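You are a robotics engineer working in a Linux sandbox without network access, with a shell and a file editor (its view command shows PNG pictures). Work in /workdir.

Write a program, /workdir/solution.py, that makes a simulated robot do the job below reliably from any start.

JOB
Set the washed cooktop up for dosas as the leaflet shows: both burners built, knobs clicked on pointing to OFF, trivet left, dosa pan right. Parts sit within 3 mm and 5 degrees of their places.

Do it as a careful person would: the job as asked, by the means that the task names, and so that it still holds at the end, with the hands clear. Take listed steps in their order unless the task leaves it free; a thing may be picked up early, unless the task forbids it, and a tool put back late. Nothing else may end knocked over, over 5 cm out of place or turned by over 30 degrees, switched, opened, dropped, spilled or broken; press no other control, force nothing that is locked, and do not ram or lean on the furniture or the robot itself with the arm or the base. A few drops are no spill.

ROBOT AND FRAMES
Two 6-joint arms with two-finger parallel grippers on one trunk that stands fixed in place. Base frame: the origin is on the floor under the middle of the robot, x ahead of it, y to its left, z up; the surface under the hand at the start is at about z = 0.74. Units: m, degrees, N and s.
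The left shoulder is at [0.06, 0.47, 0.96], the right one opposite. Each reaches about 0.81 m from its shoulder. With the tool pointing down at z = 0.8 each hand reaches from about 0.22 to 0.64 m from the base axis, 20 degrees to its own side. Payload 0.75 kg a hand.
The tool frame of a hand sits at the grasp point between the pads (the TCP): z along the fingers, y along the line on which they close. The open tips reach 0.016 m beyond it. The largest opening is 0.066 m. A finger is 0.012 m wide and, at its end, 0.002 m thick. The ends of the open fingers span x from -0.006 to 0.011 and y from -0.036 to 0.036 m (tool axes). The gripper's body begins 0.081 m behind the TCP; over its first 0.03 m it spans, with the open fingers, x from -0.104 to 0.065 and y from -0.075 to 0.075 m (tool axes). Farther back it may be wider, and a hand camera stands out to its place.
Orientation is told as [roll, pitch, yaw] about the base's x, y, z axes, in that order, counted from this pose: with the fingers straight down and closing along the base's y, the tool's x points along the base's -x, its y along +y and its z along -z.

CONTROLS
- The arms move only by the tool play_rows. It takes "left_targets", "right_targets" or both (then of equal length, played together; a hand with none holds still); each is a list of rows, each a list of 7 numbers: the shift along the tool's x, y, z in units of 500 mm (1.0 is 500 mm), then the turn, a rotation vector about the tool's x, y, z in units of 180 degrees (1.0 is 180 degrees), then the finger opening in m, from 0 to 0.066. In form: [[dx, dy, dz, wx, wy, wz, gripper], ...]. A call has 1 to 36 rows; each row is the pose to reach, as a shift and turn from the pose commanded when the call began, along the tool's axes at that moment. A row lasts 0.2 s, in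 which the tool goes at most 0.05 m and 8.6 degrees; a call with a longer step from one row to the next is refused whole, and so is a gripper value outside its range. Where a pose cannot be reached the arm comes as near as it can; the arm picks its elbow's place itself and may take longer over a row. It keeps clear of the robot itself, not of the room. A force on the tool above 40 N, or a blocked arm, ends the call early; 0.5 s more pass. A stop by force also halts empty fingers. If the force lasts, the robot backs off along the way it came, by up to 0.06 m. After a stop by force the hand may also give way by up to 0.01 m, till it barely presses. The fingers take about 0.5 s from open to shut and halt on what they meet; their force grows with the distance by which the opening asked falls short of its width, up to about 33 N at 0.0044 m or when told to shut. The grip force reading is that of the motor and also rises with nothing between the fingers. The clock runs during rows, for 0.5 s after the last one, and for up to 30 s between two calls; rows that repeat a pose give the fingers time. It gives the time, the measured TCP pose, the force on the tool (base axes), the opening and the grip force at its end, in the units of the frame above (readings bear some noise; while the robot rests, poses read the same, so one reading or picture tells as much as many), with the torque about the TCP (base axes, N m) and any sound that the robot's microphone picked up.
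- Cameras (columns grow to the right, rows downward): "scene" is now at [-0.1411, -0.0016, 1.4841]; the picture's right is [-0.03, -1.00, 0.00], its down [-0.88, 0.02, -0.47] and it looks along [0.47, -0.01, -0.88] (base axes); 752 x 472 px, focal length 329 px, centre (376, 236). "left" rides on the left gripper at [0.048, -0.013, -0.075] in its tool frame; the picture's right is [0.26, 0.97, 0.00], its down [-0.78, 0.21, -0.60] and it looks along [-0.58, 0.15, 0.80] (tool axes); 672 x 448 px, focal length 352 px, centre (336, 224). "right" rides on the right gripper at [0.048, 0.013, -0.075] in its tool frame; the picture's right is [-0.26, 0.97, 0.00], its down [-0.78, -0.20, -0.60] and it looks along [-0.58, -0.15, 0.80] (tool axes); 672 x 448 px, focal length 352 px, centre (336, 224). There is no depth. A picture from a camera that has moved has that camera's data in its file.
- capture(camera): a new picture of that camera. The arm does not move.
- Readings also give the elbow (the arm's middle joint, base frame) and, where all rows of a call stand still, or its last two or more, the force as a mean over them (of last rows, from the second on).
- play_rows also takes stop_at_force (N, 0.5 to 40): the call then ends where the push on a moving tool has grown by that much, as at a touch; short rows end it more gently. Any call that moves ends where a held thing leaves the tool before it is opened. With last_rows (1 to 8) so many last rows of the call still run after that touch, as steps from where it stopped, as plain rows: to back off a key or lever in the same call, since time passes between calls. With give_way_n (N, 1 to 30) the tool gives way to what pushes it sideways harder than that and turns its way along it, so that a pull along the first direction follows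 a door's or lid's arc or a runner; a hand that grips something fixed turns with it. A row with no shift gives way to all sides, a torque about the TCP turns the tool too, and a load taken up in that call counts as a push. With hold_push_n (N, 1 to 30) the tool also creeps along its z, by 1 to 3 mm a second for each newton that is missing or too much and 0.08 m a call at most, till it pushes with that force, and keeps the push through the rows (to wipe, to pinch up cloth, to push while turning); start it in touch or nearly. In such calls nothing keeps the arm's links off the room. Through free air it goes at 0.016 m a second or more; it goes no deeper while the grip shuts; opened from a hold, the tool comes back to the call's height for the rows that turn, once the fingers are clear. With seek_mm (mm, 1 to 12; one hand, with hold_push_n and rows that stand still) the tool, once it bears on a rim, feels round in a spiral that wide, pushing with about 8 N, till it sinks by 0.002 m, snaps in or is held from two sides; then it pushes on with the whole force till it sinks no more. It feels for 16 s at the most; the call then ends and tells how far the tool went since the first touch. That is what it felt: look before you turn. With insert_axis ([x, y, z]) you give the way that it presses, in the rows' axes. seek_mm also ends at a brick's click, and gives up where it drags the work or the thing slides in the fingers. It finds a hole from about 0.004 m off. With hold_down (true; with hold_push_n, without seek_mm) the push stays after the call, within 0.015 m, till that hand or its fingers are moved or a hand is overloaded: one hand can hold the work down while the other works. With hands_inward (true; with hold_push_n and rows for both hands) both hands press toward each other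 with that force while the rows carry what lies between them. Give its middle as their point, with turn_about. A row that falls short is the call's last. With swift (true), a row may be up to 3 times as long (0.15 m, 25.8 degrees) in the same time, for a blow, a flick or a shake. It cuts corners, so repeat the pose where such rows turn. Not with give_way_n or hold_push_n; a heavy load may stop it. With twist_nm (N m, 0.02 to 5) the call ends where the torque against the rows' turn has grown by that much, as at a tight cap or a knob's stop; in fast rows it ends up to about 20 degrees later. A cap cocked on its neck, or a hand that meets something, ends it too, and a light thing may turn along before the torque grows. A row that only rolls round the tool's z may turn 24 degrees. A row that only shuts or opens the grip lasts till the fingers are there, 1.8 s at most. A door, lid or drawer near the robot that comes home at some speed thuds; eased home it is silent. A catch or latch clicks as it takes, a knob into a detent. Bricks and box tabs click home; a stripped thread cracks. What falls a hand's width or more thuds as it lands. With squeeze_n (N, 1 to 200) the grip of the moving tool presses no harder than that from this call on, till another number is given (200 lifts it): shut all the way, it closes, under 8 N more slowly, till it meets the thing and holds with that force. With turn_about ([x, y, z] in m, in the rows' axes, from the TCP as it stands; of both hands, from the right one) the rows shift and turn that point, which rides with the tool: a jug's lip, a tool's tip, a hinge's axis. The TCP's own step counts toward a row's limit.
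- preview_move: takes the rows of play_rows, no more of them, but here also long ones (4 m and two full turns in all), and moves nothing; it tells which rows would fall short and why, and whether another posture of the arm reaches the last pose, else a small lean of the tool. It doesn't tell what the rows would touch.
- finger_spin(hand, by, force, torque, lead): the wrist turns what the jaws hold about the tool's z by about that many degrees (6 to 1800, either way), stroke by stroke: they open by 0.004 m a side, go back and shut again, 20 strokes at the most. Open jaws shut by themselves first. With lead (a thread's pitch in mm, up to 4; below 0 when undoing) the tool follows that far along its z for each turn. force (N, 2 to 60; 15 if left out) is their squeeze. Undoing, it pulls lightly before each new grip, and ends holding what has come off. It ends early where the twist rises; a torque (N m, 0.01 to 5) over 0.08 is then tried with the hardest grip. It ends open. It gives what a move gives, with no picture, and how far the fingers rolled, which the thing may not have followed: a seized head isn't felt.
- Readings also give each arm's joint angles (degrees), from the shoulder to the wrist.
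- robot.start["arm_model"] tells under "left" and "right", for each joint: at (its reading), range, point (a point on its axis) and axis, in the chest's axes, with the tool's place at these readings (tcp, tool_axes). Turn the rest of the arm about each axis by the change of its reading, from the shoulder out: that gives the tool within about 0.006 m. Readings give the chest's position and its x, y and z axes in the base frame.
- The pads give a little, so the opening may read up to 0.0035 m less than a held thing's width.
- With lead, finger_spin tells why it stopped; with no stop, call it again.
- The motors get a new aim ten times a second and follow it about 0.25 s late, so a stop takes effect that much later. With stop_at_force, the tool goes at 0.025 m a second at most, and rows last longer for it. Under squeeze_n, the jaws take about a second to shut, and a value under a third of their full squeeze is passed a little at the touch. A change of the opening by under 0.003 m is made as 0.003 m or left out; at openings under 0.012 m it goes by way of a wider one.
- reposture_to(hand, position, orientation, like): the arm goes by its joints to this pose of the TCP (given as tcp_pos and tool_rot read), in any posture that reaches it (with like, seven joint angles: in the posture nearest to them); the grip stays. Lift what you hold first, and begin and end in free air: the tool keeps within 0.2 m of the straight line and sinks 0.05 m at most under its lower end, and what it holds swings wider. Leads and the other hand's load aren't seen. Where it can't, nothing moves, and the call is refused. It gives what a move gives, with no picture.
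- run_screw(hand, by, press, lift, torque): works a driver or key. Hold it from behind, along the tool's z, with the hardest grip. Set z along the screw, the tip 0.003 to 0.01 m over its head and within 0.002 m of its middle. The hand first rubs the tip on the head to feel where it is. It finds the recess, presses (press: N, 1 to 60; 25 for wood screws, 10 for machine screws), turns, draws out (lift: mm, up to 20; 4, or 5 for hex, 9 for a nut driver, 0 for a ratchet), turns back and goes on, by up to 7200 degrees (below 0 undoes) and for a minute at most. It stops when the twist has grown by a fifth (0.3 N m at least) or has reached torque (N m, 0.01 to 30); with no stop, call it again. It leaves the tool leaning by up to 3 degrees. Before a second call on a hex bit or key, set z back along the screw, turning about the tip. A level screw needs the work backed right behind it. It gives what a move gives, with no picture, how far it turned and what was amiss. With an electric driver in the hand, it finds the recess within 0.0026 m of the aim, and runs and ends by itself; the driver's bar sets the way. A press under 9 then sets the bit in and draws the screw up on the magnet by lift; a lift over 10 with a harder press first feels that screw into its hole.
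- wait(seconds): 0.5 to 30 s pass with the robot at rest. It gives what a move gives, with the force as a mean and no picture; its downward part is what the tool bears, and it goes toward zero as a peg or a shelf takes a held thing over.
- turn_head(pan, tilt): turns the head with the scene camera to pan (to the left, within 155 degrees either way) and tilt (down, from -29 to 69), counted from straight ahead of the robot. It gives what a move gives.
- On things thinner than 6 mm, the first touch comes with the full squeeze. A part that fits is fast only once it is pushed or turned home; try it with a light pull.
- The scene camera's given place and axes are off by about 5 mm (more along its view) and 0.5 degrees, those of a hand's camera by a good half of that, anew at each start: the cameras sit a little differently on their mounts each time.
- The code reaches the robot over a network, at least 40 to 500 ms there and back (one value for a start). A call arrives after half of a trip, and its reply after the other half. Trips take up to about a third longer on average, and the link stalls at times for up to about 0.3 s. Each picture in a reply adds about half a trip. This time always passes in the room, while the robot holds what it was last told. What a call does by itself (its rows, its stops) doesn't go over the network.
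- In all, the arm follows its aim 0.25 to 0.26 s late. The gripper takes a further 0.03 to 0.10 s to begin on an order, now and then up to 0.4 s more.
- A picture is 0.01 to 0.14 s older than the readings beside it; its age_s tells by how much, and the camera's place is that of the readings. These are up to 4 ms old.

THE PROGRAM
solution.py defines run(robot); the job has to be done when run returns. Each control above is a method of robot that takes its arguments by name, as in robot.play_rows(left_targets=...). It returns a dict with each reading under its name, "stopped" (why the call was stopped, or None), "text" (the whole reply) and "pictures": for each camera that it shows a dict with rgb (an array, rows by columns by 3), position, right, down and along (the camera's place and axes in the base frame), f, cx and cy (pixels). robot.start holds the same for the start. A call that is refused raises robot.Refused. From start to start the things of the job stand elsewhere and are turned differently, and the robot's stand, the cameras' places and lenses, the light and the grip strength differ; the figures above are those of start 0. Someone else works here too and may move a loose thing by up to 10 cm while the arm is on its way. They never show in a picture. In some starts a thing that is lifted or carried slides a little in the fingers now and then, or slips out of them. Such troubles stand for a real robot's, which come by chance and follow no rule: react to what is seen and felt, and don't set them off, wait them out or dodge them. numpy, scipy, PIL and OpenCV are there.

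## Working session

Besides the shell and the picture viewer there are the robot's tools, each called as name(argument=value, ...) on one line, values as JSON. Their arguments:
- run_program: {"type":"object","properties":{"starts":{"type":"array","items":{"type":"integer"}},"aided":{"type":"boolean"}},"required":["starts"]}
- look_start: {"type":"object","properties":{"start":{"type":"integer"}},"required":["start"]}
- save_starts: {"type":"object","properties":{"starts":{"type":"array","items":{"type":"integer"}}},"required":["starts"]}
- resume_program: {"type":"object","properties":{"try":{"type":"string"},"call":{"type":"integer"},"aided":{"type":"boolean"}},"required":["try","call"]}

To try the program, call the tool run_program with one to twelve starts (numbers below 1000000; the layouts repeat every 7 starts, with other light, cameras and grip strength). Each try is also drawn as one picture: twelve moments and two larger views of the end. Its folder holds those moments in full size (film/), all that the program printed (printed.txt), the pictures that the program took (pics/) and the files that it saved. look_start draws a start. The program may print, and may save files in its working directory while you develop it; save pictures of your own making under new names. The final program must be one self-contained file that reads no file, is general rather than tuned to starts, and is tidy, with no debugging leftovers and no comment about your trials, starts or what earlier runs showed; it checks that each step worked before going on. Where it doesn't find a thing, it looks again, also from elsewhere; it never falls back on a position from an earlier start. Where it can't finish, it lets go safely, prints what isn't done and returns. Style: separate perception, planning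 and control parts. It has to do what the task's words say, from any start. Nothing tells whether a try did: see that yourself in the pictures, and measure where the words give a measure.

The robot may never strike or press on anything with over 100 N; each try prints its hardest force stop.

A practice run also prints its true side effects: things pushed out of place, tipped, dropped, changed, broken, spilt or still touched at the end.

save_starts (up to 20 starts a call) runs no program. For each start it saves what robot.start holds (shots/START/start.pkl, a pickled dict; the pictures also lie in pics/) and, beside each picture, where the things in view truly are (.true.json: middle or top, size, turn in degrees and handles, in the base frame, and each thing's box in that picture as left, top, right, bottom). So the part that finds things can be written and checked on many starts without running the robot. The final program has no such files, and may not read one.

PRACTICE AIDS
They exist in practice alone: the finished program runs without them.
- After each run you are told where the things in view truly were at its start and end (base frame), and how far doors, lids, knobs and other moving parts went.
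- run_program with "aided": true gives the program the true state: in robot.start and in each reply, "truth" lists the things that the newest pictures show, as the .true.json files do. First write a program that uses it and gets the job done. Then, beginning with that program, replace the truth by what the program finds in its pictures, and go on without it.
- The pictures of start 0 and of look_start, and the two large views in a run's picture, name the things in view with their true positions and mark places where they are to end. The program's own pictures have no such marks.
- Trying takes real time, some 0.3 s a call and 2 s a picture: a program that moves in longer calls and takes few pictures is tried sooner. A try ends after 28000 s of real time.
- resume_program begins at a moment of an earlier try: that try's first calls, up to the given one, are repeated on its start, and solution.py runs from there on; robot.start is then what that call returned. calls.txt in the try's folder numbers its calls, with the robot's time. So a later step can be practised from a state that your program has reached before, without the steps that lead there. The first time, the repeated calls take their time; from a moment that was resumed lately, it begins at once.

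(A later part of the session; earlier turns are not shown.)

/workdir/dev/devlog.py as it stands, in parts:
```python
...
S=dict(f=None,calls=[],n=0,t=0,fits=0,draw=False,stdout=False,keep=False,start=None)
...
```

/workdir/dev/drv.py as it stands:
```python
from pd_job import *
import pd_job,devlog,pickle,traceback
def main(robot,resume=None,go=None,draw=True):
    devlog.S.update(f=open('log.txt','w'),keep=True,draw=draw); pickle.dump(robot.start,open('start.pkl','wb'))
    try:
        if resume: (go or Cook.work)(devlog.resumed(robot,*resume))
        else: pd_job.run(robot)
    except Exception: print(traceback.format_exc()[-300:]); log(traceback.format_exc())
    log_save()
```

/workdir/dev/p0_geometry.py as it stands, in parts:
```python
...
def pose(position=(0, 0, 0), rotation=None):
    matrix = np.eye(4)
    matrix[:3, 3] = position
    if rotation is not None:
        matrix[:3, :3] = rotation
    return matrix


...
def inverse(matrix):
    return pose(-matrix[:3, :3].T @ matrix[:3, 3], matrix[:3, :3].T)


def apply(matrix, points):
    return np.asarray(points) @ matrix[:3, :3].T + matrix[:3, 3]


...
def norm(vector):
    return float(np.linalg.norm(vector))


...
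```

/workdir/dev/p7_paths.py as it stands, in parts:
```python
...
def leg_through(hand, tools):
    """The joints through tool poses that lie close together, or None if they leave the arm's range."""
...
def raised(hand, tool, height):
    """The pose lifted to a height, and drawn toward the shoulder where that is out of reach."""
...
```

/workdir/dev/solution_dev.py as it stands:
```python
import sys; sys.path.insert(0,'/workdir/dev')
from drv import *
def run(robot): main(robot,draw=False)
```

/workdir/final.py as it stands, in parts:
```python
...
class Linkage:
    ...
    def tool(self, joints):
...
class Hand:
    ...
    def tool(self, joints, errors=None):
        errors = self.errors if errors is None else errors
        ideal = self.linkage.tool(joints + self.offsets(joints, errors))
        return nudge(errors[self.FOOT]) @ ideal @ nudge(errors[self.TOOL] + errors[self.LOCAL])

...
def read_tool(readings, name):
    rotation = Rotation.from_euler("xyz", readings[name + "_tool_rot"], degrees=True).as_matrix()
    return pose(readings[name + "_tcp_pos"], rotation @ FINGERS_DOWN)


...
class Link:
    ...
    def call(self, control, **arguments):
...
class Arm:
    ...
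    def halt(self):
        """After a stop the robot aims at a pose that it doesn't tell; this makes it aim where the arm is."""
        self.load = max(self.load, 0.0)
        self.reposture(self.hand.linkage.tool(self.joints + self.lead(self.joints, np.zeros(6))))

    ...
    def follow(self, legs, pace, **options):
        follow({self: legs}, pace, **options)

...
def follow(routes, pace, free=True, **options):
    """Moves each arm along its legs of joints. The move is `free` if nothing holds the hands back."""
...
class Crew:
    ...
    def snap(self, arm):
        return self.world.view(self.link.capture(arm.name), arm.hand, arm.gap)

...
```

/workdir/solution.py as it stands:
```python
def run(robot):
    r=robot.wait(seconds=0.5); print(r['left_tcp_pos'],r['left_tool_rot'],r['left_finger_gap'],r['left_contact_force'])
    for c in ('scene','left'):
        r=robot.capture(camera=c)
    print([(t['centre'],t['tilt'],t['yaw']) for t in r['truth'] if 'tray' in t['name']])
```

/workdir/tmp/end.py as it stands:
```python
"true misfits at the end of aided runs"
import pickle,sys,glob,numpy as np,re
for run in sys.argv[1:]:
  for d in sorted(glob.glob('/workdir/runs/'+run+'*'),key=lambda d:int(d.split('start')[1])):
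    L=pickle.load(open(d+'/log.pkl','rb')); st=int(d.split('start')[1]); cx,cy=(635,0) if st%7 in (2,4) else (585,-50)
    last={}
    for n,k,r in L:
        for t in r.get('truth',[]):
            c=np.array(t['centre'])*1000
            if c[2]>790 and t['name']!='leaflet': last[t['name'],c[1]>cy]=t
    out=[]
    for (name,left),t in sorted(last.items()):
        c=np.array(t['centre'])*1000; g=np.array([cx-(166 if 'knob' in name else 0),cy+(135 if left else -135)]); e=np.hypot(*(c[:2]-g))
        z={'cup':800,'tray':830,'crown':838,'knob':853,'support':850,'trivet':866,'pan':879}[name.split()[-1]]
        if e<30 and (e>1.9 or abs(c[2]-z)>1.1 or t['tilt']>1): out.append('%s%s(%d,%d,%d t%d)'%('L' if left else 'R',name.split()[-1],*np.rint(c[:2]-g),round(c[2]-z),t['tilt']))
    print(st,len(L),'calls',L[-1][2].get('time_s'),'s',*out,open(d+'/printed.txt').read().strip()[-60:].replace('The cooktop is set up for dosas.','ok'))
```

View /workdir/tmp/a.png

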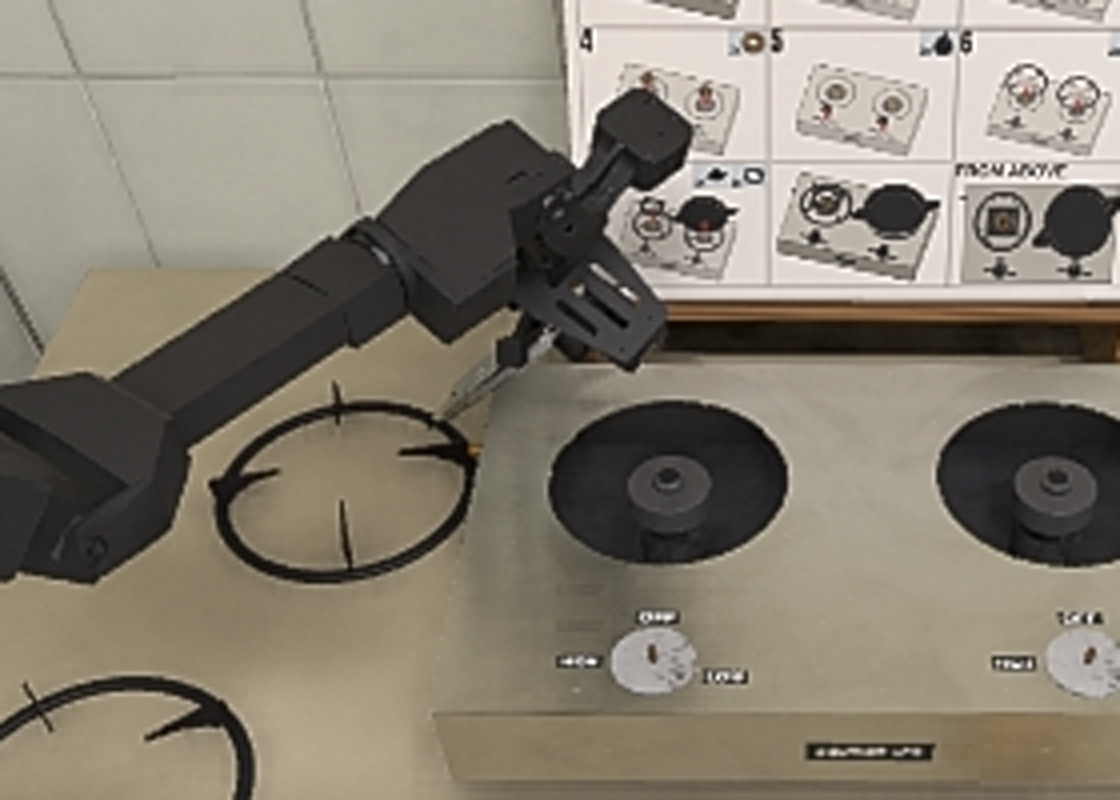

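```bash
cd /workdir; cp dev/solution_dev.py solution.py
```

```text
(no output)
```

run_program(starts=[132,133,134,135,136,137,138,139,140,141,142,143], aided=true)

```text
start 132: the program ran to its end; ended at 1290 s after 504 calls; force stops 0; side effects: none; picture: runs/100_start132/film.png
truly, at the start (base frame, m): burner cup middle [0.317, 0.074, 0.776], turned -100.0 degrees; washed drip tray middle [0.285, 0.223, 0.747], turned -89.0 degrees; brass burner crown middle [0.335, -0.155, 0.748], turned -97.0 degrees; washed pan support middle [0.674, 0.35, 0.755], turned -76.0 degrees; burner cup middle [0.337, -0.024, 0.776], turned -91.0 degrees; washed drip tray middle [0.31, -0.475, 0.747], turned -91.0 degrees; brass burner crown middle [0.25, -0.068, 0.748], turned -85.0 degrees; washed pan support middle [0.378, 0.457, 0.755], turned -51.0 degrees; washed trivet middle [0.244, -0.286, 0.745], turned -89.0 degrees; washed dosa pan middle [0.652, -0.515, 0.753], turned 23.0 degrees; cooktop knob middle [0.232, 0.055, 0.756], turned -71.0 degrees; cooktop knob middle [0.241, -0.171, 0.756], turned -179.0 degrees
truly, at the end (base frame, m): burner cup middle [0.585, 0.085, 0.8], turned 24.0 degrees; washed drip tray middle [0.585, 0.086, 0.83], turned -53.0 degrees; washed pan support middle [0.586, -0.185, 0.85], turned -135.0 degrees; washed drip tray middle [0.586, -0.185, 0.83], turned 77.0 degrees; brass burner crown middle [0.585, 0.086, 0.838], turned 35.0 degrees; washed pan support middle [0.585, 0.085, 0.85], turned 136.0 degrees; washed trivet middle [0.586, 0.086, 0.866], turned -90.0 degrees; washed dosa pan middle [0.586, -0.184, 0.879], turned -65.0 degrees; cooktop knob middle [0.419, 0.085, 0.853], turned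 -90.0 degrees; cooktop knob middle [0.419, -0.185, 0.853], turned -90.0 degrees
The cooktop is set up for dosas.

start 133: the program ran to its end; ended at 1544 s after 604 calls; force stops 0; side effects: none; picture: runs/100_start133/film.png
truly, at the start (base frame, m): burner cup middle [0.351, 0.064, 0.777], turned -77.0 degrees; washed drip tray middle [0.29, 0.223, 0.747], turned -92.0 degrees; brass burner crown middle [0.352, -0.12, 0.748], turned -120.0 degrees; washed pan support middle [0.586, 0.337, 0.755], turned -59.0 degrees; burner cup middle [0.34, -0.023, 0.776], turned -108.0 degrees; washed drip tray middle [0.32, -0.55, 0.747], turned -99.0 degrees; brass burner crown middle [0.257, -0.074, 0.748], turned -92.0 degrees; washed pan support middle [0.412, 0.473, 0.755], turned -39.0 degrees; washed trivet middle [0.291, -0.299, 0.745], turned -61.0 degrees; washed dosa pan middle [0.672, -0.513, 0.753], turned 2.0 degrees; cooktop knob middle [0.249, 0.061, 0.756], turned -29.0 degrees; cooktop knob middle [0.233, -0.158, 0.756], turned -165.0 degrees
truly, at the end (base frame, m): burner cup middle [0.585, 0.085, 0.8], turned -128.0 degrees; washed drip tray middle [0.585, 0.085, 0.83], turned -121.0 degrees; washed pan support middle [0.584, -0.185, 0.85], turned -45.0 degrees; washed drip tray middle [0.586, -0.184, 0.83], turned 107.0 degrees; brass burner crown middle [0.585, 0.086, 0.838], turned -25.0 degrees; washed pan support middle [0.585, 0.084, 0.85], turned 135.0 degrees; washed trivet middle [0.585, 0.086, 0.866], turned -90.0 degrees; washed dosa pan middle [0.585, -0.186, 0.879], turned -65.0 degrees; cooktop knob middle [0.419, 0.085, 0.853], turned -90.0 degrees; cooktop knob middle [0.419, -0.185, 0.853], turned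 -91.0 degrees
The cooktop is set up for dosas.

start 134: the program ran to its end; ended at 1314 s after 449 calls; force stops 0; side effects: none; picture: runs/100_start134/film.png
truly, at the start (base frame, m): burner cup middle [0.344, 0.085, 0.776], turned -83.0 degrees; washed drip tray middle [0.288, 0.223, 0.747], turned -90.0 degrees; brass burner crown middle [0.353, -0.101, 0.748], turned -107.0 degrees; washed pan support middle [0.608, 0.325, 0.755], turned -50.0 degrees; burner cup middle [0.347, -0.003, 0.776], turned -85.0 degrees; washed drip tray middle [0.308, -0.495, 0.747], turned -98.0 degrees; brass burner crown middle [0.241, -0.068, 0.748], turned -107.0 degrees; washed pan support middle [0.329, 0.466, 0.755], turned -42.0 degrees; washed trivet middle [0.339, -0.311, 0.745], turned -91.0 degrees; washed dosa pan middle [0.62, -0.458, 0.753], turned -3.0 degrees; cooktop knob middle [0.235, 0.076, 0.756], turned -50.0 degrees; cooktop knob middle [0.351, -0.191, 0.756], turned -138.0 degrees
truly, at the end (base frame, m): burner cup middle [0.585, 0.085, 0.8], turned -120.0 degrees; washed drip tray middle [0.585, 0.086, 0.83], turned -71.0 degrees; washed pan support middle [0.584, -0.186, 0.85], turned -45.0 degrees; washed drip tray middle [0.584, -0.186, 0.83], turned -176.0 degrees; brass burner crown middle [0.584, 0.085, 0.838], turned 12.0 degrees; washed pan support middle [0.585, 0.085, 0.85], turned 135.0 degrees; washed trivet middle [0.586, 0.086, 0.866], turned -90.0 degrees; washed dosa pan middle [0.585, -0.184, 0.879], turned -66.0 degrees; cooktop knob middle [0.419, 0.085, 0.853], turned -89.0 degrees; cooktop knob middle [0.419, -0.185, 0.853], turned -90.0 degrees
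The cooktop is set up for dosas.

start 135: the program ran to its end; ended at 1210 s after 447 calls; force stops 0; side effects: none; picture: runs/100_start135/film.png
truly, at the start (base frame, m): burner cup middle [0.385, 0.119, 0.776], turned -100.0 degrees; washed drip tray middle [0.328, 0.26, 0.747], turned -88.0 degrees; brass burner crown middle [0.384, -0.092, 0.748], turned -91.0 degrees; washed pan support middle [0.646, 0.378, 0.755], turned -80.0 degrees; burner cup middle [0.39, 0.034, 0.776], turned -87.0 degrees; washed drip tray middle [0.327, -0.429, 0.747], turned -85.0 degrees; brass burner crown middle [0.261, -0.017, 0.748], turned -84.0 degrees; washed pan support middle [0.396, 0.511, 0.755], turned -36.0 degrees; washed trivet middle [0.314, -0.242, 0.745], turned -110.0 degrees; washed dosa pan middle [0.645, -0.43, 0.753], turned -12.0 degrees; cooktop knob middle [0.3, 0.107, 0.756], turned -21.0 degrees; cooktop knob middle [0.289, -0.121, 0.756], turned -160.0 degrees
truly, at the end (base frame, m): burner cup middle [0.635, 0.136, 0.8], turned -131.0 degrees; washed drip tray middle [0.636, 0.136, 0.83], turned -137.0 degrees; washed pan support middle [0.635, -0.134, 0.85], turned -135.0 degrees; washed drip tray middle [0.634, -0.134, 0.83], turned -36.0 degrees; brass burner crown middle [0.635, 0.135, 0.838], turned 25.0 degrees; washed pan support middle [0.635, 0.134, 0.85], turned 135.0 degrees; washed trivet middle [0.636, 0.135, 0.866], turned -90.0 degrees; washed dosa pan middle [0.634, -0.134, 0.879], turned -65.0 degrees; cooktop knob middle [0.469, 0.135, 0.853], turned -89.0 degrees; cooktop knob middle [0.469, -0.135, 0.853], turned -91.0 degrees
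The cooktop is set up for dosas.

start 136: the program ran to its end; ended at 1203 s after 476 calls; force stops 0; side effects: none; picture: runs/100_start136/film.png
truly, at the start (base frame, m): burner cup middle [0.321, 0.06, 0.776], turned -89.0 degrees; washed drip tray middle [0.28, 0.222, 0.747], turned -91.0 degrees; brass burner crown middle [0.354, -0.118, 0.748], turned -124.0 degrees; washed pan support middle [0.704, 0.391, 0.755], turned -58.0 degrees; burner cup middle [0.351, -0.016, 0.777], turned -91.0 degrees; washed drip tray middle [0.287, -0.525, 0.747], turned -97.0 degrees; brass burner crown middle [0.229, -0.074, 0.748], turned -80.0 degrees; washed pan support middle [0.37, 0.474, 0.755], turned -35.0 degrees; washed trivet middle [0.28, -0.293, 0.745], turned -90.0 degrees; washed dosa pan middle [0.615, -0.484, 0.753], turned -17.0 degrees; cooktop knob middle [0.237, 0.041, 0.756], turned -27.0 degrees; cooktop knob middle [0.232, -0.176, 0.756], turned -172.0 degrees
truly, at the end (base frame, m): burner cup middle [0.585, 0.085, 0.8], turned -109.0 degrees; washed drip tray middle [0.585, 0.085, 0.83], turned -60.0 degrees; washed pan support middle [0.585, -0.186, 0.85], turned -135.0 degrees; washed drip tray middle [0.586, -0.184, 0.83], turned -65.0 degrees; brass burner crown middle [0.585, 0.084, 0.838], turned 38.0 degrees; washed pan support middle [0.584, 0.084, 0.85], turned 135.0 degrees; washed trivet middle [0.584, 0.086, 0.866], turned -91.0 degrees; washed dosa pan middle [0.585, -0.184, 0.879], turned -66.0 degrees; cooktop knob middle [0.419, 0.085, 0.853], turned -90.0 degrees; cooktop knob middle [0.419, -0.185, 0.853], turned -89.0 degrees
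The cooktop is set up for dosas.

start 137: the program ran to its end; ended at 1290 s after 458 calls; force stops 0; side effects: none; picture: runs/100_start137/film.png
truly, at the start (base frame, m): burner cup middle [0.372, 0.129, 0.776], turned -101.0 degrees; washed drip tray middle [0.322, 0.268, 0.747], turned -90.0 degrees; brass burner crown middle [0.375, -0.067, 0.748], turned -125.0 degrees; washed pan support middle [0.702, 0.396, 0.755], turned -62.0 degrees; burner cup middle [0.375, 0.034, 0.776], turned -85.0 degrees; washed drip tray middle [0.336, -0.459, 0.747], turned -90.0 degrees; brass burner crown middle [0.288, -0.023, 0.748], turned -95.0 degrees; washed pan support middle [0.4, 0.527, 0.755], turned -42.0 degrees; washed trivet middle [0.293, -0.246, 0.745], turned -95.0 degrees; washed dosa pan middle [0.648, -0.463, 0.753], turned 7.0 degrees; cooktop knob middle [0.291, 0.063, 0.756], turned -36.0 degrees; cooktop knob middle [0.272, -0.107, 0.756], turned -175.0 degrees
truly, at the end (base frame, m): burner cup middle [0.635, 0.135, 0.8], turned -131.0 degrees; washed drip tray middle [0.636, 0.135, 0.83], turned 61.0 degrees; washed pan support middle [0.635, -0.134, 0.85], turned -136.0 degrees; washed drip tray middle [0.635, -0.134, 0.83], turned -16.0 degrees; brass burner crown middle [0.636, 0.134, 0.838], turned -5.0 degrees; washed pan support middle [0.637, 0.134, 0.85], turned 135.0 degrees; washed trivet middle [0.636, 0.136, 0.866], turned -89.0 degrees; washed dosa pan middle [0.634, -0.135, 0.879], turned -65.0 degrees; cooktop knob middle [0.469, 0.135, 0.853], turned -90.0 degrees; cooktop knob middle [0.469, -0.135, 0.853], turned -90.0 degrees
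The cooktop is set up for dosas.

start 138: the program ran to its end; ended at 1290 s after 534 calls; force stops 0; side effects: none; picture: runs/100_start138/film.png
truly, at the start (base frame, m): burner cup middle [0.348, 0.085, 0.776], turned -108.0 degrees; washed drip tray middle [0.288, 0.23, 0.747], turned -90.0 degrees; brass burner crown middle [0.341, -0.128, 0.748], turned -126.0 degrees; washed pan support middle [0.613, 0.321, 0.755], turned -93.0 degrees; burner cup middle [0.327, -0.003, 0.776], turned -108.0 degrees; washed drip tray middle [0.299, -0.509, 0.747], turned -105.0 degrees; brass burner crown middle [0.226, -0.068, 0.748], turned -88.0 degrees; washed pan support middle [0.345, 0.455, 0.755], turned -40.0 degrees; washed trivet middle [0.281, -0.291, 0.745], turned -87.0 degrees; washed dosa pan middle [0.624, -0.47, 0.753], turned -6.0 degrees; cooktop knob middle [0.219, 0.051, 0.756], turned -21.0 degrees; cooktop knob middle [0.247, -0.145, 0.756], turned 176.0 degrees
truly, at the end (base frame, m): burner cup middle [0.585, 0.085, 0.8], turned -30.0 degrees; washed drip tray middle [0.586, 0.086, 0.83], turned -59.0 degrees; washed pan support middle [0.585, -0.185, 0.85], turned -135.0 degrees; washed drip tray middle [0.584, -0.186, 0.83], turned -29.0 degrees; brass burner crown middle [0.585, 0.086, 0.838], turned 33.0 degrees; washed pan support middle [0.585, 0.085, 0.85], turned 135.0 degrees; washed trivet middle [0.586, 0.086, 0.866], turned -90.0 degrees; washed dosa pan middle [0.584, -0.185, 0.879], turned -65.0 degrees; cooktop knob middle [0.419, 0.085, 0.853], turned -90.0 degrees; cooktop knob middle [0.419, -0.185, 0.853], turned -91.0 degrees
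The cooktop is set up for dosas.

start 139: the program ran to its end; ended at 1285 s after 492 calls; force stops 0; side effects: none; picture: runs/100_start139/film.png
truly, at the start (base frame, m): burner cup middle [0.317, 0.074, 0.776], turned -100.0 degrees; washed drip tray middle [0.285, 0.223, 0.747], turned -89.0 degrees; brass burner crown middle [0.335, -0.155, 0.748], turned -97.0 degrees; washed pan support middle [0.674, 0.35, 0.755], turned -76.0 degrees; burner cup middle [0.337, -0.024, 0.776], turned -91.0 degrees; washed drip tray middle [0.31, -0.475, 0.747], turned -91.0 degrees; brass burner crown middle [0.25, -0.068, 0.748], turned -85.0 degrees; washed pan support middle [0.378, 0.457, 0.755], turned -51.0 degrees; washed trivet middle [0.244, -0.286, 0.745], turned -89.0 degrees; washed dosa pan middle [0.652, -0.515, 0.753], turned 23.0 degrees; cooktop knob middle [0.232, 0.055, 0.756], turned -71.0 degrees; cooktop knob middle [0.241, -0.171, 0.756], turned -179.0 degrees
truly, at the end (base frame, m): burner cup middle [0.585, 0.085, 0.8], turned -141.0 degrees; washed drip tray middle [0.584, 0.085, 0.83], turned -57.0 degrees; washed pan support middle [0.586, -0.186, 0.85], turned -135.0 degrees; washed drip tray middle [0.585, -0.186, 0.83], turned 76.0 degrees; brass burner crown middle [0.585, 0.085, 0.838], turned 4.0 degrees; washed pan support middle [0.585, 0.084, 0.85], turned 135.0 degrees; washed trivet middle [0.586, 0.085, 0.866], turned -90.0 degrees; washed dosa pan middle [0.585, -0.185, 0.879], turned -65.0 degrees; cooktop knob middle [0.419, 0.085, 0.853], turned -90.0 degrees; cooktop knob middle [0.419, -0.185, 0.853], turned -90.0 degrees
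The cooktop is set up for dosas.

start 140: the program ran to its end; ended at 1131 s after 456 calls; force stops 0; side effects: none; picture: runs/100_start140/film.png
truly, at the start (base frame, m): burner cup middle [0.351, 0.064, 0.777], turned -77.0 degrees; washed drip tray middle [0.29, 0.222, 0.747], turned -92.0 degrees; brass burner crown middle [0.352, -0.121, 0.748], turned -120.0 degrees; washed pan support middle [0.586, 0.337, 0.755], turned -59.0 degrees; burner cup middle [0.34, -0.023, 0.776], turned -108.0 degrees; washed drip tray middle [0.32, -0.55, 0.747], turned -99.0 degrees; brass burner crown middle [0.257, -0.075, 0.748], turned -92.0 degrees; washed pan support middle [0.412, 0.473, 0.755], turned -39.0 degrees; washed trivet middle [0.291, -0.299, 0.745], turned -61.0 degrees; washed dosa pan middle [0.672, -0.513, 0.753], turned 2.0 degrees; cooktop knob middle [0.249, 0.061, 0.756], turned -30.0 degrees; cooktop knob middle [0.232, -0.158, 0.756], turned -165.0 degrees
truly, at the end (base frame, m): burner cup middle [0.585, 0.084, 0.8], turned -127.0 degrees; washed drip tray middle [0.586, 0.085, 0.83], turned -140.0 degrees; washed pan support middle [0.585, -0.185, 0.85], turned -45.0 degrees; washed drip tray middle [0.584, -0.185, 0.83], turned 105.0 degrees; brass burner crown middle [0.585, 0.084, 0.838], turned -24.0 degrees; washed pan support middle [0.585, 0.084, 0.85], turned 135.0 degrees; washed trivet middle [0.585, 0.085, 0.866], turned -90.0 degrees; washed dosa pan middle [0.586, -0.186, 0.879], turned -66.0 degrees; cooktop knob middle [0.419, 0.085, 0.853], turned -89.0 degrees; cooktop knob middle [0.419, -0.185, 0.853], turned -90.0 degrees
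The cooktop is set up for dosas.

start 141: the program ran to its end; ended at 1255 s after 528 calls; force stops 0; side effects: none; picture: runs/100_start141/film.png
truly, at the start (base frame, m): burner cup middle [0.344, 0.085, 0.776], turned -83.0 degrees; washed drip tray middle [0.289, 0.223, 0.747], turned -90.0 degrees; brass burner crown middle [0.353, -0.101, 0.748], turned -107.0 degrees; washed pan support middle [0.608, 0.325, 0.755], turned -50.0 degrees; burner cup middle [0.347, -0.003, 0.776], turned -85.0 degrees; washed drip tray middle [0.308, -0.495, 0.747], turned -98.0 degrees; brass burner crown middle [0.241, -0.068, 0.748], turned -107.0 degrees; washed pan support middle [0.329, 0.466, 0.755], turned -42.0 degrees; washed trivet middle [0.339, -0.311, 0.745], turned -91.0 degrees; washed dosa pan middle [0.62, -0.458, 0.753], turned -3.0 degrees; cooktop knob middle [0.235, 0.076, 0.756], turned -50.0 degrees; cooktop knob middle [0.351, -0.191, 0.756], turned -138.0 degrees
truly, at the end (base frame, m): burner cup middle [0.585, 0.085, 0.8], turned -116.0 degrees; washed drip tray middle [0.586, 0.085, 0.83], turned -70.0 degrees; washed pan support middle [0.584, -0.186, 0.85], turned -45.0 degrees; washed drip tray middle [0.585, -0.185, 0.83], turned 60.0 degrees; brass burner crown middle [0.585, 0.085, 0.838], turned 11.0 degrees; washed pan support middle [0.585, 0.085, 0.85], turned 135.0 degrees; washed trivet middle [0.586, 0.086, 0.866], turned -90.0 degrees; washed dosa pan middle [0.585, -0.185, 0.879], turned -65.0 degrees; cooktop knob middle [0.419, 0.085, 0.853], turned -90.0 degrees; cooktop knob middle [0.419, -0.185, 0.853], turned -90.0 degrees
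The cooktop is set up for dosas.

start 142: the program ran to its end; ended at 1240 s after 530 calls; force stops 0; side effects: none; picture: runs/100_start142/film.png
truly, at the start (base frame, m): burner cup middle [0.385, 0.119, 0.776], turned -100.0 degrees; washed drip tray middle [0.328, 0.26, 0.747], turned -88.0 degrees; brass burner crown middle [0.384, -0.092, 0.748], turned -91.0 degrees; washed pan support middle [0.646, 0.378, 0.755], turned -80.0 degrees; burner cup middle [0.39, 0.034, 0.776], turned -87.0 degrees; washed drip tray middle [0.327, -0.429, 0.747], turned -85.0 degrees; brass burner crown middle [0.261, -0.017, 0.748], turned -84.0 degrees; washed pan support middle [0.396, 0.511, 0.755], turned -36.0 degrees; washed trivet middle [0.314, -0.242, 0.745], turned -110.0 degrees; washed dosa pan middle [0.645, -0.43, 0.753], turned -12.0 degrees; cooktop knob middle [0.3, 0.107, 0.756], turned -21.0 degrees; cooktop knob middle [0.289, -0.121, 0.756], turned -160.0 degrees
truly, at the end (base frame, m): burner cup middle [0.635, 0.135, 0.8], turned -130.0 degrees; washed drip tray middle [0.636, 0.134, 0.83], turned 61.0 degrees; washed pan support middle [0.636, -0.134, 0.85], turned -135.0 degrees; washed drip tray middle [0.636, -0.136, 0.83], turned -35.0 degrees; brass burner crown middle [0.636, 0.135, 0.838], turned 25.0 degrees; washed pan support middle [0.636, 0.134, 0.85], turned 135.0 degrees; washed trivet middle [0.636, 0.136, 0.866], turned -90.0 degrees; washed dosa pan middle [0.634, -0.136, 0.879], turned -65.0 degrees; cooktop knob middle [0.469, 0.135, 0.853], turned -90.0 degrees; cooktop knob middle [0.469, -0.135, 0.853], turned -91.0 degrees
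The cooktop is set up for dosas.

start 143: the program ran to its end; ended at 1191 s after 475 calls; force stops 0; side effects: none; picture: runs/100_start143/film.png
truly, at the start (base frame, m): burner cup middle [0.32, 0.06, 0.776], turned -89.0 degrees; washed drip tray middle [0.28, 0.222, 0.747], turned -91.0 degrees; brass burner crown middle [0.354, -0.118, 0.748], turned -124.0 degrees; washed pan support middle [0.704, 0.391, 0.755], turned -58.0 degrees; burner cup middle [0.351, -0.016, 0.777], turned -91.0 degrees; washed drip tray middle [0.287, -0.525, 0.747], turned -97.0 degrees; brass burner crown middle [0.229, -0.074, 0.748], turned -80.0 degrees; washed pan support middle [0.37, 0.474, 0.755], turned -35.0 degrees; washed trivet middle [0.28, -0.293, 0.745], turned -90.0 degrees; washed dosa pan middle [0.615, -0.484, 0.753], turned -16.0 degrees; cooktop knob middle [0.237, 0.041, 0.756], turned -27.0 degrees; cooktop knob middle [0.232, -0.176, 0.756], turned -172.0 degrees
truly, at the end (base frame, m): burner cup middle [0.585, 0.085, 0.8], turned -109.0 degrees; washed drip tray middle [0.585, 0.085, 0.83], turned -70.0 degrees; washed pan support middle [0.585, -0.186, 0.85], turned -135.0 degrees; washed drip tray middle [0.585, -0.184, 0.83], turned -70.0 degrees; brass burner crown middle [0.585, 0.085, 0.838], turned 38.0 degrees; washed pan support middle [0.584, 0.084, 0.85], turned 135.0 degrees; washed trivet middle [0.586, 0.085, 0.866], turned -90.0 degrees; washed dosa pan middle [0.585, -0.183, 0.879], turned -65.0 degrees; cooktop knob middle [0.419, 0.085, 0.853], turned -90.0 degrees; cooktop knob middle [0.419, -0.185, 0.853], turned -90.0 degrees
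The cooktop is set up for dosas.
```

```bash
cd /workdir; python3 tmp/end.py $(ls runs | grep ^100_); grep -c SETBACK runs/100_*/log.txt | tr '\n' ' '; echo; grep -v "#dev" dev/p9_arm.py; ls runs/089_start73/state* runs/073_start45/state* | head -20 | tr '\n' ' '
```

```text
132 504 calls 1289.7 s ok
133 604 calls 1543.7 s ok
134 449 calls 1314.0 s ok
135 447 calls 1210.2 s ok
136 476 calls 1203.3 s ok
137 458 calls 1290.3 s Lsupport(2,-1,0 t0) ok
138 534 calls 1289.7 s ok
139 492 calls 1284.9 s ok
140 456 calls 1130.9 s ok
141 528 calls 1254.9 s ok
142 530 calls 1240.4 s ok
143 475 calls 1190.8 s Rpan(0,2,0 t0) ok
runs/100_start132/log.txt:1 runs/100_start133/log.txt:1 runs/100_start134/log.txt:1 runs/100_start135/log.txt:2 runs/100_start136/log.txt:0 runs/100_start137/log.txt:1 runs/100_start138/log.txt:1 runs/100_start139/log.txt:1 runs/100_start140/log.txt:1 runs/100_start141/log.txt:4 runs/100_start142/log.txt:1 runs/100_start143/log.txt:0 

# ======================================================================================
# Control 1: moving the soft arms.
# ======================================================================================

JOINT_STIFFNESS = np.array([0.75, 4.6, 4.0, 0.6, 1.1, 0.18])  # N m a degree
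LOAD_FRICTION = np.array([0, 0.44, 0.44, 0, 0, 0])  # of what a load adds to the torque
STILL = np.array([0.07, 0.1, 0.12, 0.06, 0.06, 0.15])  # degrees; a joint that has less to go is left at rest
STRETCHED = 68  # degrees at the elbow
FAST, CARRY, SLOW, CREEP = 0.035, 0.026, 0.010, 0.004  # m a row


class Setback(Exception):
    """A step didn't go as planned; it may be tried again."""


class Impasse(Exception):
    """The job can't go on."""


class Link:
    """The robot's controls, with the newest readings and the sounds that were heard."""

    def __init__(self, robot):
        self.robot, self.readings, self.sounds = robot, robot.start, ""

    def call(self, control, **arguments):
        try:
            reply = getattr(self.robot, control)(**arguments)
        except self.robot.Refused as refusal:
            raise Setback(str(refusal)) from refusal
        self.sounds += str(reply.get("heard", ""))
        if "left_tcp_pos" in reply:
            self.readings = reply
        return reply

    def capture(self, camera):
        return Picture(self.call("capture", camera=camera)["pictures"][camera])


class Arm:
    """Leads each joint's aim ahead of where it is to be, by its sag and its friction."""

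    def __init__(self, link, hand):
        self.link, self.hand, self.name = link, hand, hand.name
        self.aim = read_tool(link.readings, self.name)
        self.opening = self.former_opening = self.first_gap = OPEN
        self.load = 0.0
        self.bias, self.extra_friction, self.last_ways = np.zeros((3, 6))

    @property
    def joints(self):
        return self.hand.linkage.joints(read_tool(self.link.readings, self.name))

    @property
    def tool(self):
        return self.hand.tool(self.joints)

    @property
    def gap(self):
        return self.link.readings[self.name + "_finger_gap"]

    def reposture(self, tool):
        angles = Rotation.from_matrix(tool[:3, :3] @ FINGERS_DOWN).as_euler("xyz", degrees=True)
        like = np.insert(self.hand.linkage.joints(tool), 2, 0)
        try:
            reply = self.link.call("reposture_to", hand=self.name, position=tool[:3, 3].tolist(),
                                   orientation=angles.tolist(), like=like.tolist())
            self.aim = read_tool(reply, self.name) if reply["stopped"] else tool
        except Setback:
            self.aim = read_tool(self.link.readings, self.name)

    def halt(self):
        """After a stop the robot aims at a pose that it doesn't tell; this makes it aim where the arm is."""
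        self.load = max(self.load, 0.0)
        self.reposture(self.hand.linkage.tool(self.joints + self.lead(self.joints, np.zeros(6))))

    def row(self, aim):
        return [*(difference(self.aim, aim) / np.repeat([0.5, np.pi], 3)).tolist(), self.opening]

    def yielding(self, joints, force):
        """How far the joints give under a force at the TCP."""
        return self.hand.linkage.jacobian(joints).T @ force / DEG / JOINT_STIFFNESS

    def lead(self, joints, ways):
        """How far the aim has to be ahead of joints that move these ways (1, -1, or 0 at rest). In a stretched arm
        the friction of shoulder or elbow would read as a large force, unless the other leans the same way."""
        if joints[ELBOW] < STRETCHED and self.load > 3:
            ways = np.where(ways == 0, 0.5 * np.r_[0, ways[ELBOW], ways[SHOULDER], 0, 0, 0], ways)
        give = self.yielding(joints, self.load * UP) if self.load else np.zeros(6)
        friction = joint_friction(joints) + self.extra_friction + (self.load > 0) * LOAD_FRICTION * np.abs(give)
        return ways * friction - gravity_sag(joints) + self.bias + give

    def aims_along(self, path):
        """The aims that take the joints along a path. At the end they let up, so that the joints don't creep on."""
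        ways, aims = np.zeros(6), []
        for index, joints in enumerate(path):
            ahead = path[index:] - joints
            moves = np.abs(ahead) > STILL
            ways = np.where(moves.any(0), np.sign(ahead[moves.argmax(0), range(6)]), ways)
            if index == 0:
                aims.append(joints + self.lead(joints, 0.6 * ways))
            aims.append(joints + self.lead(joints, ways))
        self.last_ways = ways
        aims += [aims[-1], aims[-1], path[-1] + self.lead(path[-1], 0 * ways)]
        return [self.hand.linkage.tool(aim) for aim in aims]

    def learn(self, wanted):
        """Takes what a free move fell short by, or a resting joint drifted by, into the next one."""
        short = wanted - self.joints
        short -= (self.last_ways == 0) * np.clip(short, -STILL, STILL)
        self.bias = np.clip(self.bias + short - 0.8 * np.clip(short, -0.5, 0.5) * np.abs(self.last_ways), -2, 2)
        self.extra_friction = np.clip(self.extra_friction + 0.1 * np.clip(short, -0.5, 0.5) * self.last_ways, -0.2, 0.4)

    def follow(self, legs, pace, **options):
        follow({self: legs}, pace, **options)

    def glide(self, target, pace, **options):
        self.follow([straight(self.hand, self.tool, target)], pace, **options)

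    def settle(self, target, point=(0, 0, 0), tolerance=1.0 * MM, height_tolerance=4 * MM, tries=5):
        """Corrects until a point of the tool is at its place, by the nimble wrist alone where that will do."""
        allowed = np.array([tolerance, tolerance, height_tolerance, 1.5 * DEG, 1.5 * DEG, 0.7 * DEG])

        def miss(joints):
            tool = self.hand.tool(joints)
            return np.r_[apply(tool, point) - apply(target, point),
                         turn_vector(tool[:3, :3] @ target[:3, :3].T)] / allowed

        stuck = 0
        for _ in range(tries):
            joints = self.joints
            if norm(miss(joints)[:2]) < 1 and np.abs(miss(joints)).max() < 1:
                return
            goal = improved(joints, miss, [3, 4, 5])
            if np.abs(miss(goal)).max() < 0.75:
                self.follow([np.array([joints, goal])], CREEP)
            else:
                self.glide(target, CREEP)
            stuck += norm((miss(self.joints) * allowed)[:3]) > max(4 * MM, 0.75 * norm((miss(joints) * allowed)[:3]))
            if stuck == 3:
                raise Setback("the hand is blocked")

    def relax(self):
        """Stops pressing or bearing, and stays where it is."""
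        self.load = 0.0
        self.glide(self.tool, CREEP, free=False)

    def set_opening(self, opening, rows=3, **options):
        self.former_opening, self.opening = self.opening or self.former_opening, float(np.clip(opening, 0, OPEN))
        play({self: [self.aim] * rows}, **options)
        self.first_gap = self.gap


def play(moves, **options):
    """Plays rows that take each arm through its aims, in calls of the allowed length. Tells why they stopped, if so."""
    steps, previous = [], [arm.aim for arm in moves]
    for aims in zip(*moves.values()):
        strides = [difference(first, last) for first, last in zip(previous, aims)]
        count = 1 + int(max(max(norm(stride[:3]) / 0.048, norm(stride[3:]) / (8.3 * DEG)) for stride in strides))
        steps += [[first @ nudge(stride * (index + 1) / count) for first, stride in zip(previous, strides)]
                  for index in range(count)]
        previous = aims
    link = next(iter(moves)).link
    for first in range(0, len(steps), 36):
        chunks = dict(zip(moves, zip(*steps[first:first + 36])))
        rows = {arm.name + "_targets": [arm.row(aim) for aim in chunk] for arm, chunk in chunks.items()}
        reply = link.call("play_rows", **rows, **options)
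        for arm, chunk in chunks.items():
            arm.aim = chunk[-1]
            if reply["stopped"] or "hold_push_n" in options:
                arm.halt()
        if reply["stopped"]:
            return reply["stopped"]
    return None


def paced(arms, legs, pace):
    """The joints of legs that these arms go together, one set a row, starting and ending gently."""
    lengths = []
    for arm, leg in zip(arms, legs):
        tools = [arm.hand.linkage.tool(joints) for joints in leg]
        steps = [difference(first, last) for first, last in zip(tools, tools[1:])]
        lengths.append([max(norm(step[:3]), 0.27 * norm(step[3:]), 1e-9) for step in steps])
    rows = np.r_[0, np.cumsum(np.max(lengths, axis=0))] / pace
    count = int(np.ceil(rows[-1] + min(rows[-1], 2)))
    speeds = np.minimum(np.minimum(np.arange(count) + 1, count - np.arange(count)), 3)
    marks = np.cumsum(speeds) / speeds.sum() * rows[-1]
    return [np.array([np.interp(marks, rows, column) for column in leg.T]).T for leg in legs]


def follow(routes, pace, free=True, **options):
    """Moves each arm along its legs of joints. The move is `free` if nothing holds the hands back."""
    if any(leg is None for legs in routes.values() for leg in legs):
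        raise Setback("a pose is out of reach")
    stages = [paced(routes, legs, pace) for legs in zip(*routes.values()) if np.ptp(legs, axis=1).max() > 0.01]
    paths = {arm: np.vstack([arm.joints] + [stage[index] for stage in stages]) for index, arm in enumerate(routes)}
    if stopped := play({arm: arm.aims_along(path) for arm, path in paths.items()}, **options):
        raise Setback(stopped)
    for arm, path in paths.items() if free else ():
        arm.learn(path[-1])
runs/073_start45/state_036.pkl runs/073_start45/state_056.pkl runs/073_start45/state_081.pkl runs/089_start73/state_033.pkl runs/089_start73/state_072.pkl runs/089_start73/state_095.pkl runs/089_start73/state_170.pkl runs/089_start73/state_197.pkl runs/089_start73/state_219.pkl runs/089_start73/state_241.pkl runs/089_start73/state_272.pkl runs/089_start73/state_315.pkl runs/089_start73/state_378.pkl runs/089_start73/state_415.pkl runs/089_start73/state_455.pkl runs/089_start73/state_485.pkl runs/089_start73/state_499.pkl runs/089_start73/state_508.pkl runs/089_start73/state_541.pkl 
```

```bash
cd /workdir; cat > dev/x_swing.py <<'E'
from drv import *
import devlog
def tray_truth(c,arm,label):
    c.link.call('capture',camera='scene')
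    T=[t for t in devlog.S['truth'] if 'tray' in t['name']]; t=min(T,key=lambda t:norm(np.array(t['centre'])-arm.tool[:3,3]))
    print(label,'gap %.1f'%(arm.gap/MM),'centre',np.array(t['centre'])*1000,'tilt',t['tilt'],'yaw',t['yaw'],'in tool',apply(inverse(arm.tool),np.array(t['centre']))*1000,'up in tool',arm.tool[2,:3])
def sync(c,side=0):
    arm=c.arms[side]; c.link.call('wait',seconds=.5); arm.opening=0; arm.former_opening=.052; arm.first_gap=.042; arm.bias=np.zeros(6)
    for a in c.arms: a.aim=read_tool(c.link.readings,a.name)
    arm.halt()
    tray=[p for p in c.world.parts if isinstance(p.shape,Tray)]; tray=min(tray,key=lambda p:-p.pose[1,3]*arm.hand.side)
    return arm,tray
def raise_it(c):
    arm,tray=sync(c); tray_truth(c,arm,'swung')
    tray.pose=None
    for _ in range(2):
        arm.follow([leg_through(arm.hand,[arm.tool,raised(arm.hand,arm.tool,arm.tool[2,3]+.05)])],SLOW); tray_truth(c,arm,'raised'); c.snap(arm)
E
cat > solution.py <<'E'
import sys; sys.path.insert(0,'/workdir/dev')
from x_swing import *
def run(robot): main(robot,('089_start73',95),raise_it,draw=False)
E
grep -n "def raised" -A22 dev/p7_paths.py; grep -n "def route" -A40 dev/p7_paths.py
```

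```text
130:def raised(hand, tool, height):
131-    """The pose lifted to a height, and drawn toward the shoulder where that is out of reach."""
132-    lifted = shifted(tool, UP * max(height - tool[2, 3], 0))
133-    inward = unit(hand.linkage.shoulder - apply(lifted, (0, 0, -HAND))) * [1, 1, 0]
134-    for back in np.arange(0, 0.1, 0.01):
135-        if joint_margin(hand.joints_for(shifted(lifted, back * inward))) > 0:
136-            return shifted(lifted, back * inward)
137-    return lifted
138-
139-
140-def route(hand, relief, first, last, carried=None, clearance=0.02):
141-    """Legs that lead up, across as low as is clear, and down again; None if there are none."""
142-    points = np.vstack([BODY, finger_points(OPEN)])
143-    if carried is not None:
144-        points = np.vstack([points, apply(carried.pose, carried.shape.skin)])
145-    height = min(first[2, 3], last[2, 3])
146-    while height < 1.25:
147-        start, end = raised(hand, first, height), raised(hand, last, height)
148-        legs = [straight(hand, first, start), sweep(hand, start, end, carried is not None), straight(hand, end, last)]
149-        if any(leg is None for leg in legs):
150-            return None
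151-        between = np.vstack([legs[1], (legs[1][1:] + legs[1][:-1]) / 2])
152-        room = min(relief.above(apply(hand.tool(joints), points), 0.015).min() for joints in between)
140:def route(hand, relief, first, last, carried=None, clearance=0.02):
141-    """Legs that lead up, across as low as is clear, and down again; None if there are none."""
142-    points = np.vstack([BODY, finger_points(OPEN)])
143-    if carried is not None:
144-        points = np.vstack([points, apply(carried.pose, carried.shape.skin)])
145-    height = min(first[2, 3], last[2, 3])
146-    while height < 1.25:
147-        start, end = raised(hand, first, height), raised(hand, last, height)
148-        legs = [straight(hand, first, start), sweep(hand, start, end, carried is not None), straight(hand, end, last)]
149-        if any(leg is None for leg in legs):
150-            return None
151-        between = np.vstack([legs[1], (legs[1][1:] + legs[1][:-1]) / 2])
152-        room = min(relief.above(apply(hand.tool(joints), points), 0.015).min() for joints in between)
153-        if room >= clearance:
154-            return legs
155-        height += np.clip(clearance - room, 0.01, 0.03)
156-    return None
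157-
158-
159-def way_out(relief, shape, part_pose):
160-    """The least shift that eases a part off the table and out from under and beside whatever stands higher."""
161-    points = apply(part_pose, shape.skin) + EASE
162-    for distance in np.arange(0, 0.041, 0.005) if part_pose[2, 3] < relief.heights.min() + 0.02 else ():
163-        shifts = [distance * rot_z(heading)[:, 0] for heading in range(0, 360, 20)]
164-        clear = [shift for shift in shifts if relief.above(points + shift, 0.0075).min() > 0]
165-        if clear:
166-            return clear[np.argmax(np.array(clear) @ np.mean(clear, axis=0))] + EASE
167-    return EASE
168-
169-
170-def tool_facing(heading, tilt, spin):
171-    """Tool axes with the fingers leaning by `tilt` toward `heading`, then rolled by `spin`."""
172-    return rot_z(heading) @ rot_y(-tilt) @ rot_z(spin) @ FINGERS_DOWN
173-
174-
175-def heading_to(hand, point):
176-    x, y = point[:2] - hand.linkage.shoulder[:2]
177-    return math.atan2(y, x) / DEG
178-
179-
180-def viewpoints(hand, relief, target, distance, elevation=80, heading=None):
```

resume_program(try="089_start73", call=110, aided=true)

```text
start 73: the program ran to its end; ended at 325 s after 9 calls; force stops 0; side effects: hob tray left is still touched; picture: runs/101_start73/film.png
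truly, at the start (base frame, m): burner cup middle [0.321, 0.06, 0.776], turned -89.0 degrees; washed drip tray middle [0.28, 0.222, 0.747], turned -91.0 degrees; brass burner crown middle [0.354, -0.118, 0.748], turned -124.0 degrees; washed pan support middle [0.704, 0.391, 0.755], turned -58.0 degrees; burner cup middle [0.351, -0.016, 0.777], turned -91.0 degrees; washed drip tray middle [0.287, -0.525, 0.747], turned -97.0 degrees; brass burner crown middle [0.229, -0.074, 0.748], turned -80.0 degrees; washed pan support middle [0.37, 0.474, 0.755], turned -35.0 degrees; washed trivet middle [0.28, -0.293, 0.745], turned -90.0 degrees; washed dosa pan middle [0.615, -0.484, 0.753], turned -17.0 degrees; cooktop knob middle [0.237, 0.041, 0.756], turned -27.0 degrees; cooktop knob middle [0.232, -0.176, 0.756], turned -172.0 degrees
truly, at the end (base frame, m): burner cup middle [0.585, 0.085, 0.8], turned 172.0 degrees; washed drip tray middle [0.599, 0.096, 0.975], turned -43.0 degrees; brass burner crown middle [0.354, -0.118, 0.748], turned -124.0 degrees; washed pan support middle [0.704, 0.391, 0.755], turned -58.0 degrees; burner cup middle [0.586, -0.185, 0.8], turned -39.0 degrees; washed drip tray middle [0.287, -0.525, 0.747], turned -97.0 degrees; brass burner crown middle [0.229, -0.074, 0.748], turned -80.0 degrees; washed pan support middle [0.37, 0.474, 0.755], turned -35.0 degrees; washed trivet middle [0.28, -0.293, 0.745], turned -90.0 degrees; washed dosa pan middle [0.615, -0.484, 0.753], turned -17.0 degrees; cooktop knob middle [0.237, 0.041, 0.756], turned -27.0 degrees; cooktop knob middle [0.232, -0.176, 0.756], turned -172.0 degrees; leaflet middle [0.849, -0.05, 0.993], turned -90.0 degrees
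swung gap 15.4 centre [582.  72. 884.] tilt 66 yaw -50.0 in tool [  7.5  -46.47  28.86] up in tool [-0.51  0.32 -0.8 ]
raised gap 1.5 centre [587.  80. 926.] tilt 91 yaw -44.0 in tool [ 17.19 -20.81  39.7 ] up in tool [-0.51  0.3  -0.81]
raised gap 1.3 centre [599.  96. 975.] tilt 93 yaw -43.0 in tool [ 17.65 -19.17  40.95] up in tool [-0.5   0.31 -0.81]
```

```bash
cd /workdir; sed -i "s/('089_start73',95)/('098_start209',80)/" solution.py
```

```text
(no output)
```

resume_program(try="097_start209", call=98, aided=true)

```text
start 209: the program ran to its end; ended at 292 s after 9 calls; force stops 0; side effects: hob tray left is still touched; picture: runs/102_start209/film.png
truly, at the start (base frame, m): burner cup middle [0.317, 0.074, 0.776], turned -100.0 degrees; washed drip tray middle [0.285, 0.223, 0.747], turned -89.0 degrees; brass burner crown middle [0.335, -0.155, 0.748], turned -97.0 degrees; washed pan support middle [0.674, 0.35, 0.755], turned -76.0 degrees; burner cup middle [0.337, -0.024, 0.776], turned -91.0 degrees; washed drip tray middle [0.31, -0.475, 0.747], turned -91.0 degrees; brass burner crown middle [0.25, -0.068, 0.748], turned -85.0 degrees; washed pan support middle [0.378, 0.457, 0.755], turned -51.0 degrees; washed trivet middle [0.244, -0.286, 0.745], turned -89.0 degrees; washed dosa pan middle [0.652, -0.515, 0.753], turned 23.0 degrees; cooktop knob middle [0.232, 0.055, 0.756], turned -71.0 degrees; cooktop knob middle [0.241, -0.171, 0.756], turned -179.0 degrees
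truly, at the end (base frame, m): burner cup middle [0.585, 0.085, 0.8], turned -141.0 degrees; washed drip tray middle [0.608, 0.168, 0.998], turned -19.0 degrees; brass burner crown middle [0.335, -0.155, 0.748], turned -97.0 degrees; washed pan support middle [0.674, 0.35, 0.755], turned -76.0 degrees; burner cup middle [0.585, -0.185, 0.8], turned -41.0 degrees; washed drip tray middle [0.31, -0.475, 0.747], turned -91.0 degrees; brass burner crown middle [0.25, -0.068, 0.748], turned -85.0 degrees; washed pan support middle [0.378, 0.457, 0.755], turned -51.0 degrees; washed trivet middle [0.244, -0.286, 0.745], turned -89.0 degrees; washed dosa pan middle [0.652, -0.515, 0.753], turned 23.0 degrees; cooktop knob middle [0.232, 0.055, 0.756], turned -71.0 degrees; cooktop knob middle [0.241, -0.171, 0.756], turned -179.0 degrees; leaflet middle [0.849, -0.05, 0.993], turned -90.0 degrees
swung gap 16.9 centre [644. 184. 909.] tilt 129 yaw 14.0 in tool [24.29 19.28 30.09] up in tool [-0.4   0.37 -0.84]
raised gap 0.0 centre [624. 158. 951.] tilt 97 yaw -19.0 in tool [ 23.02 -15.32  25.32] up in tool [-0.4   0.36 -0.84]
raised gap 0.0 centre [608. 168. 998.] tilt 97 yaw -19.0 in tool [ 23.43 -16.58  26.37] up in tool [-0.4   0.36 -0.84]
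```

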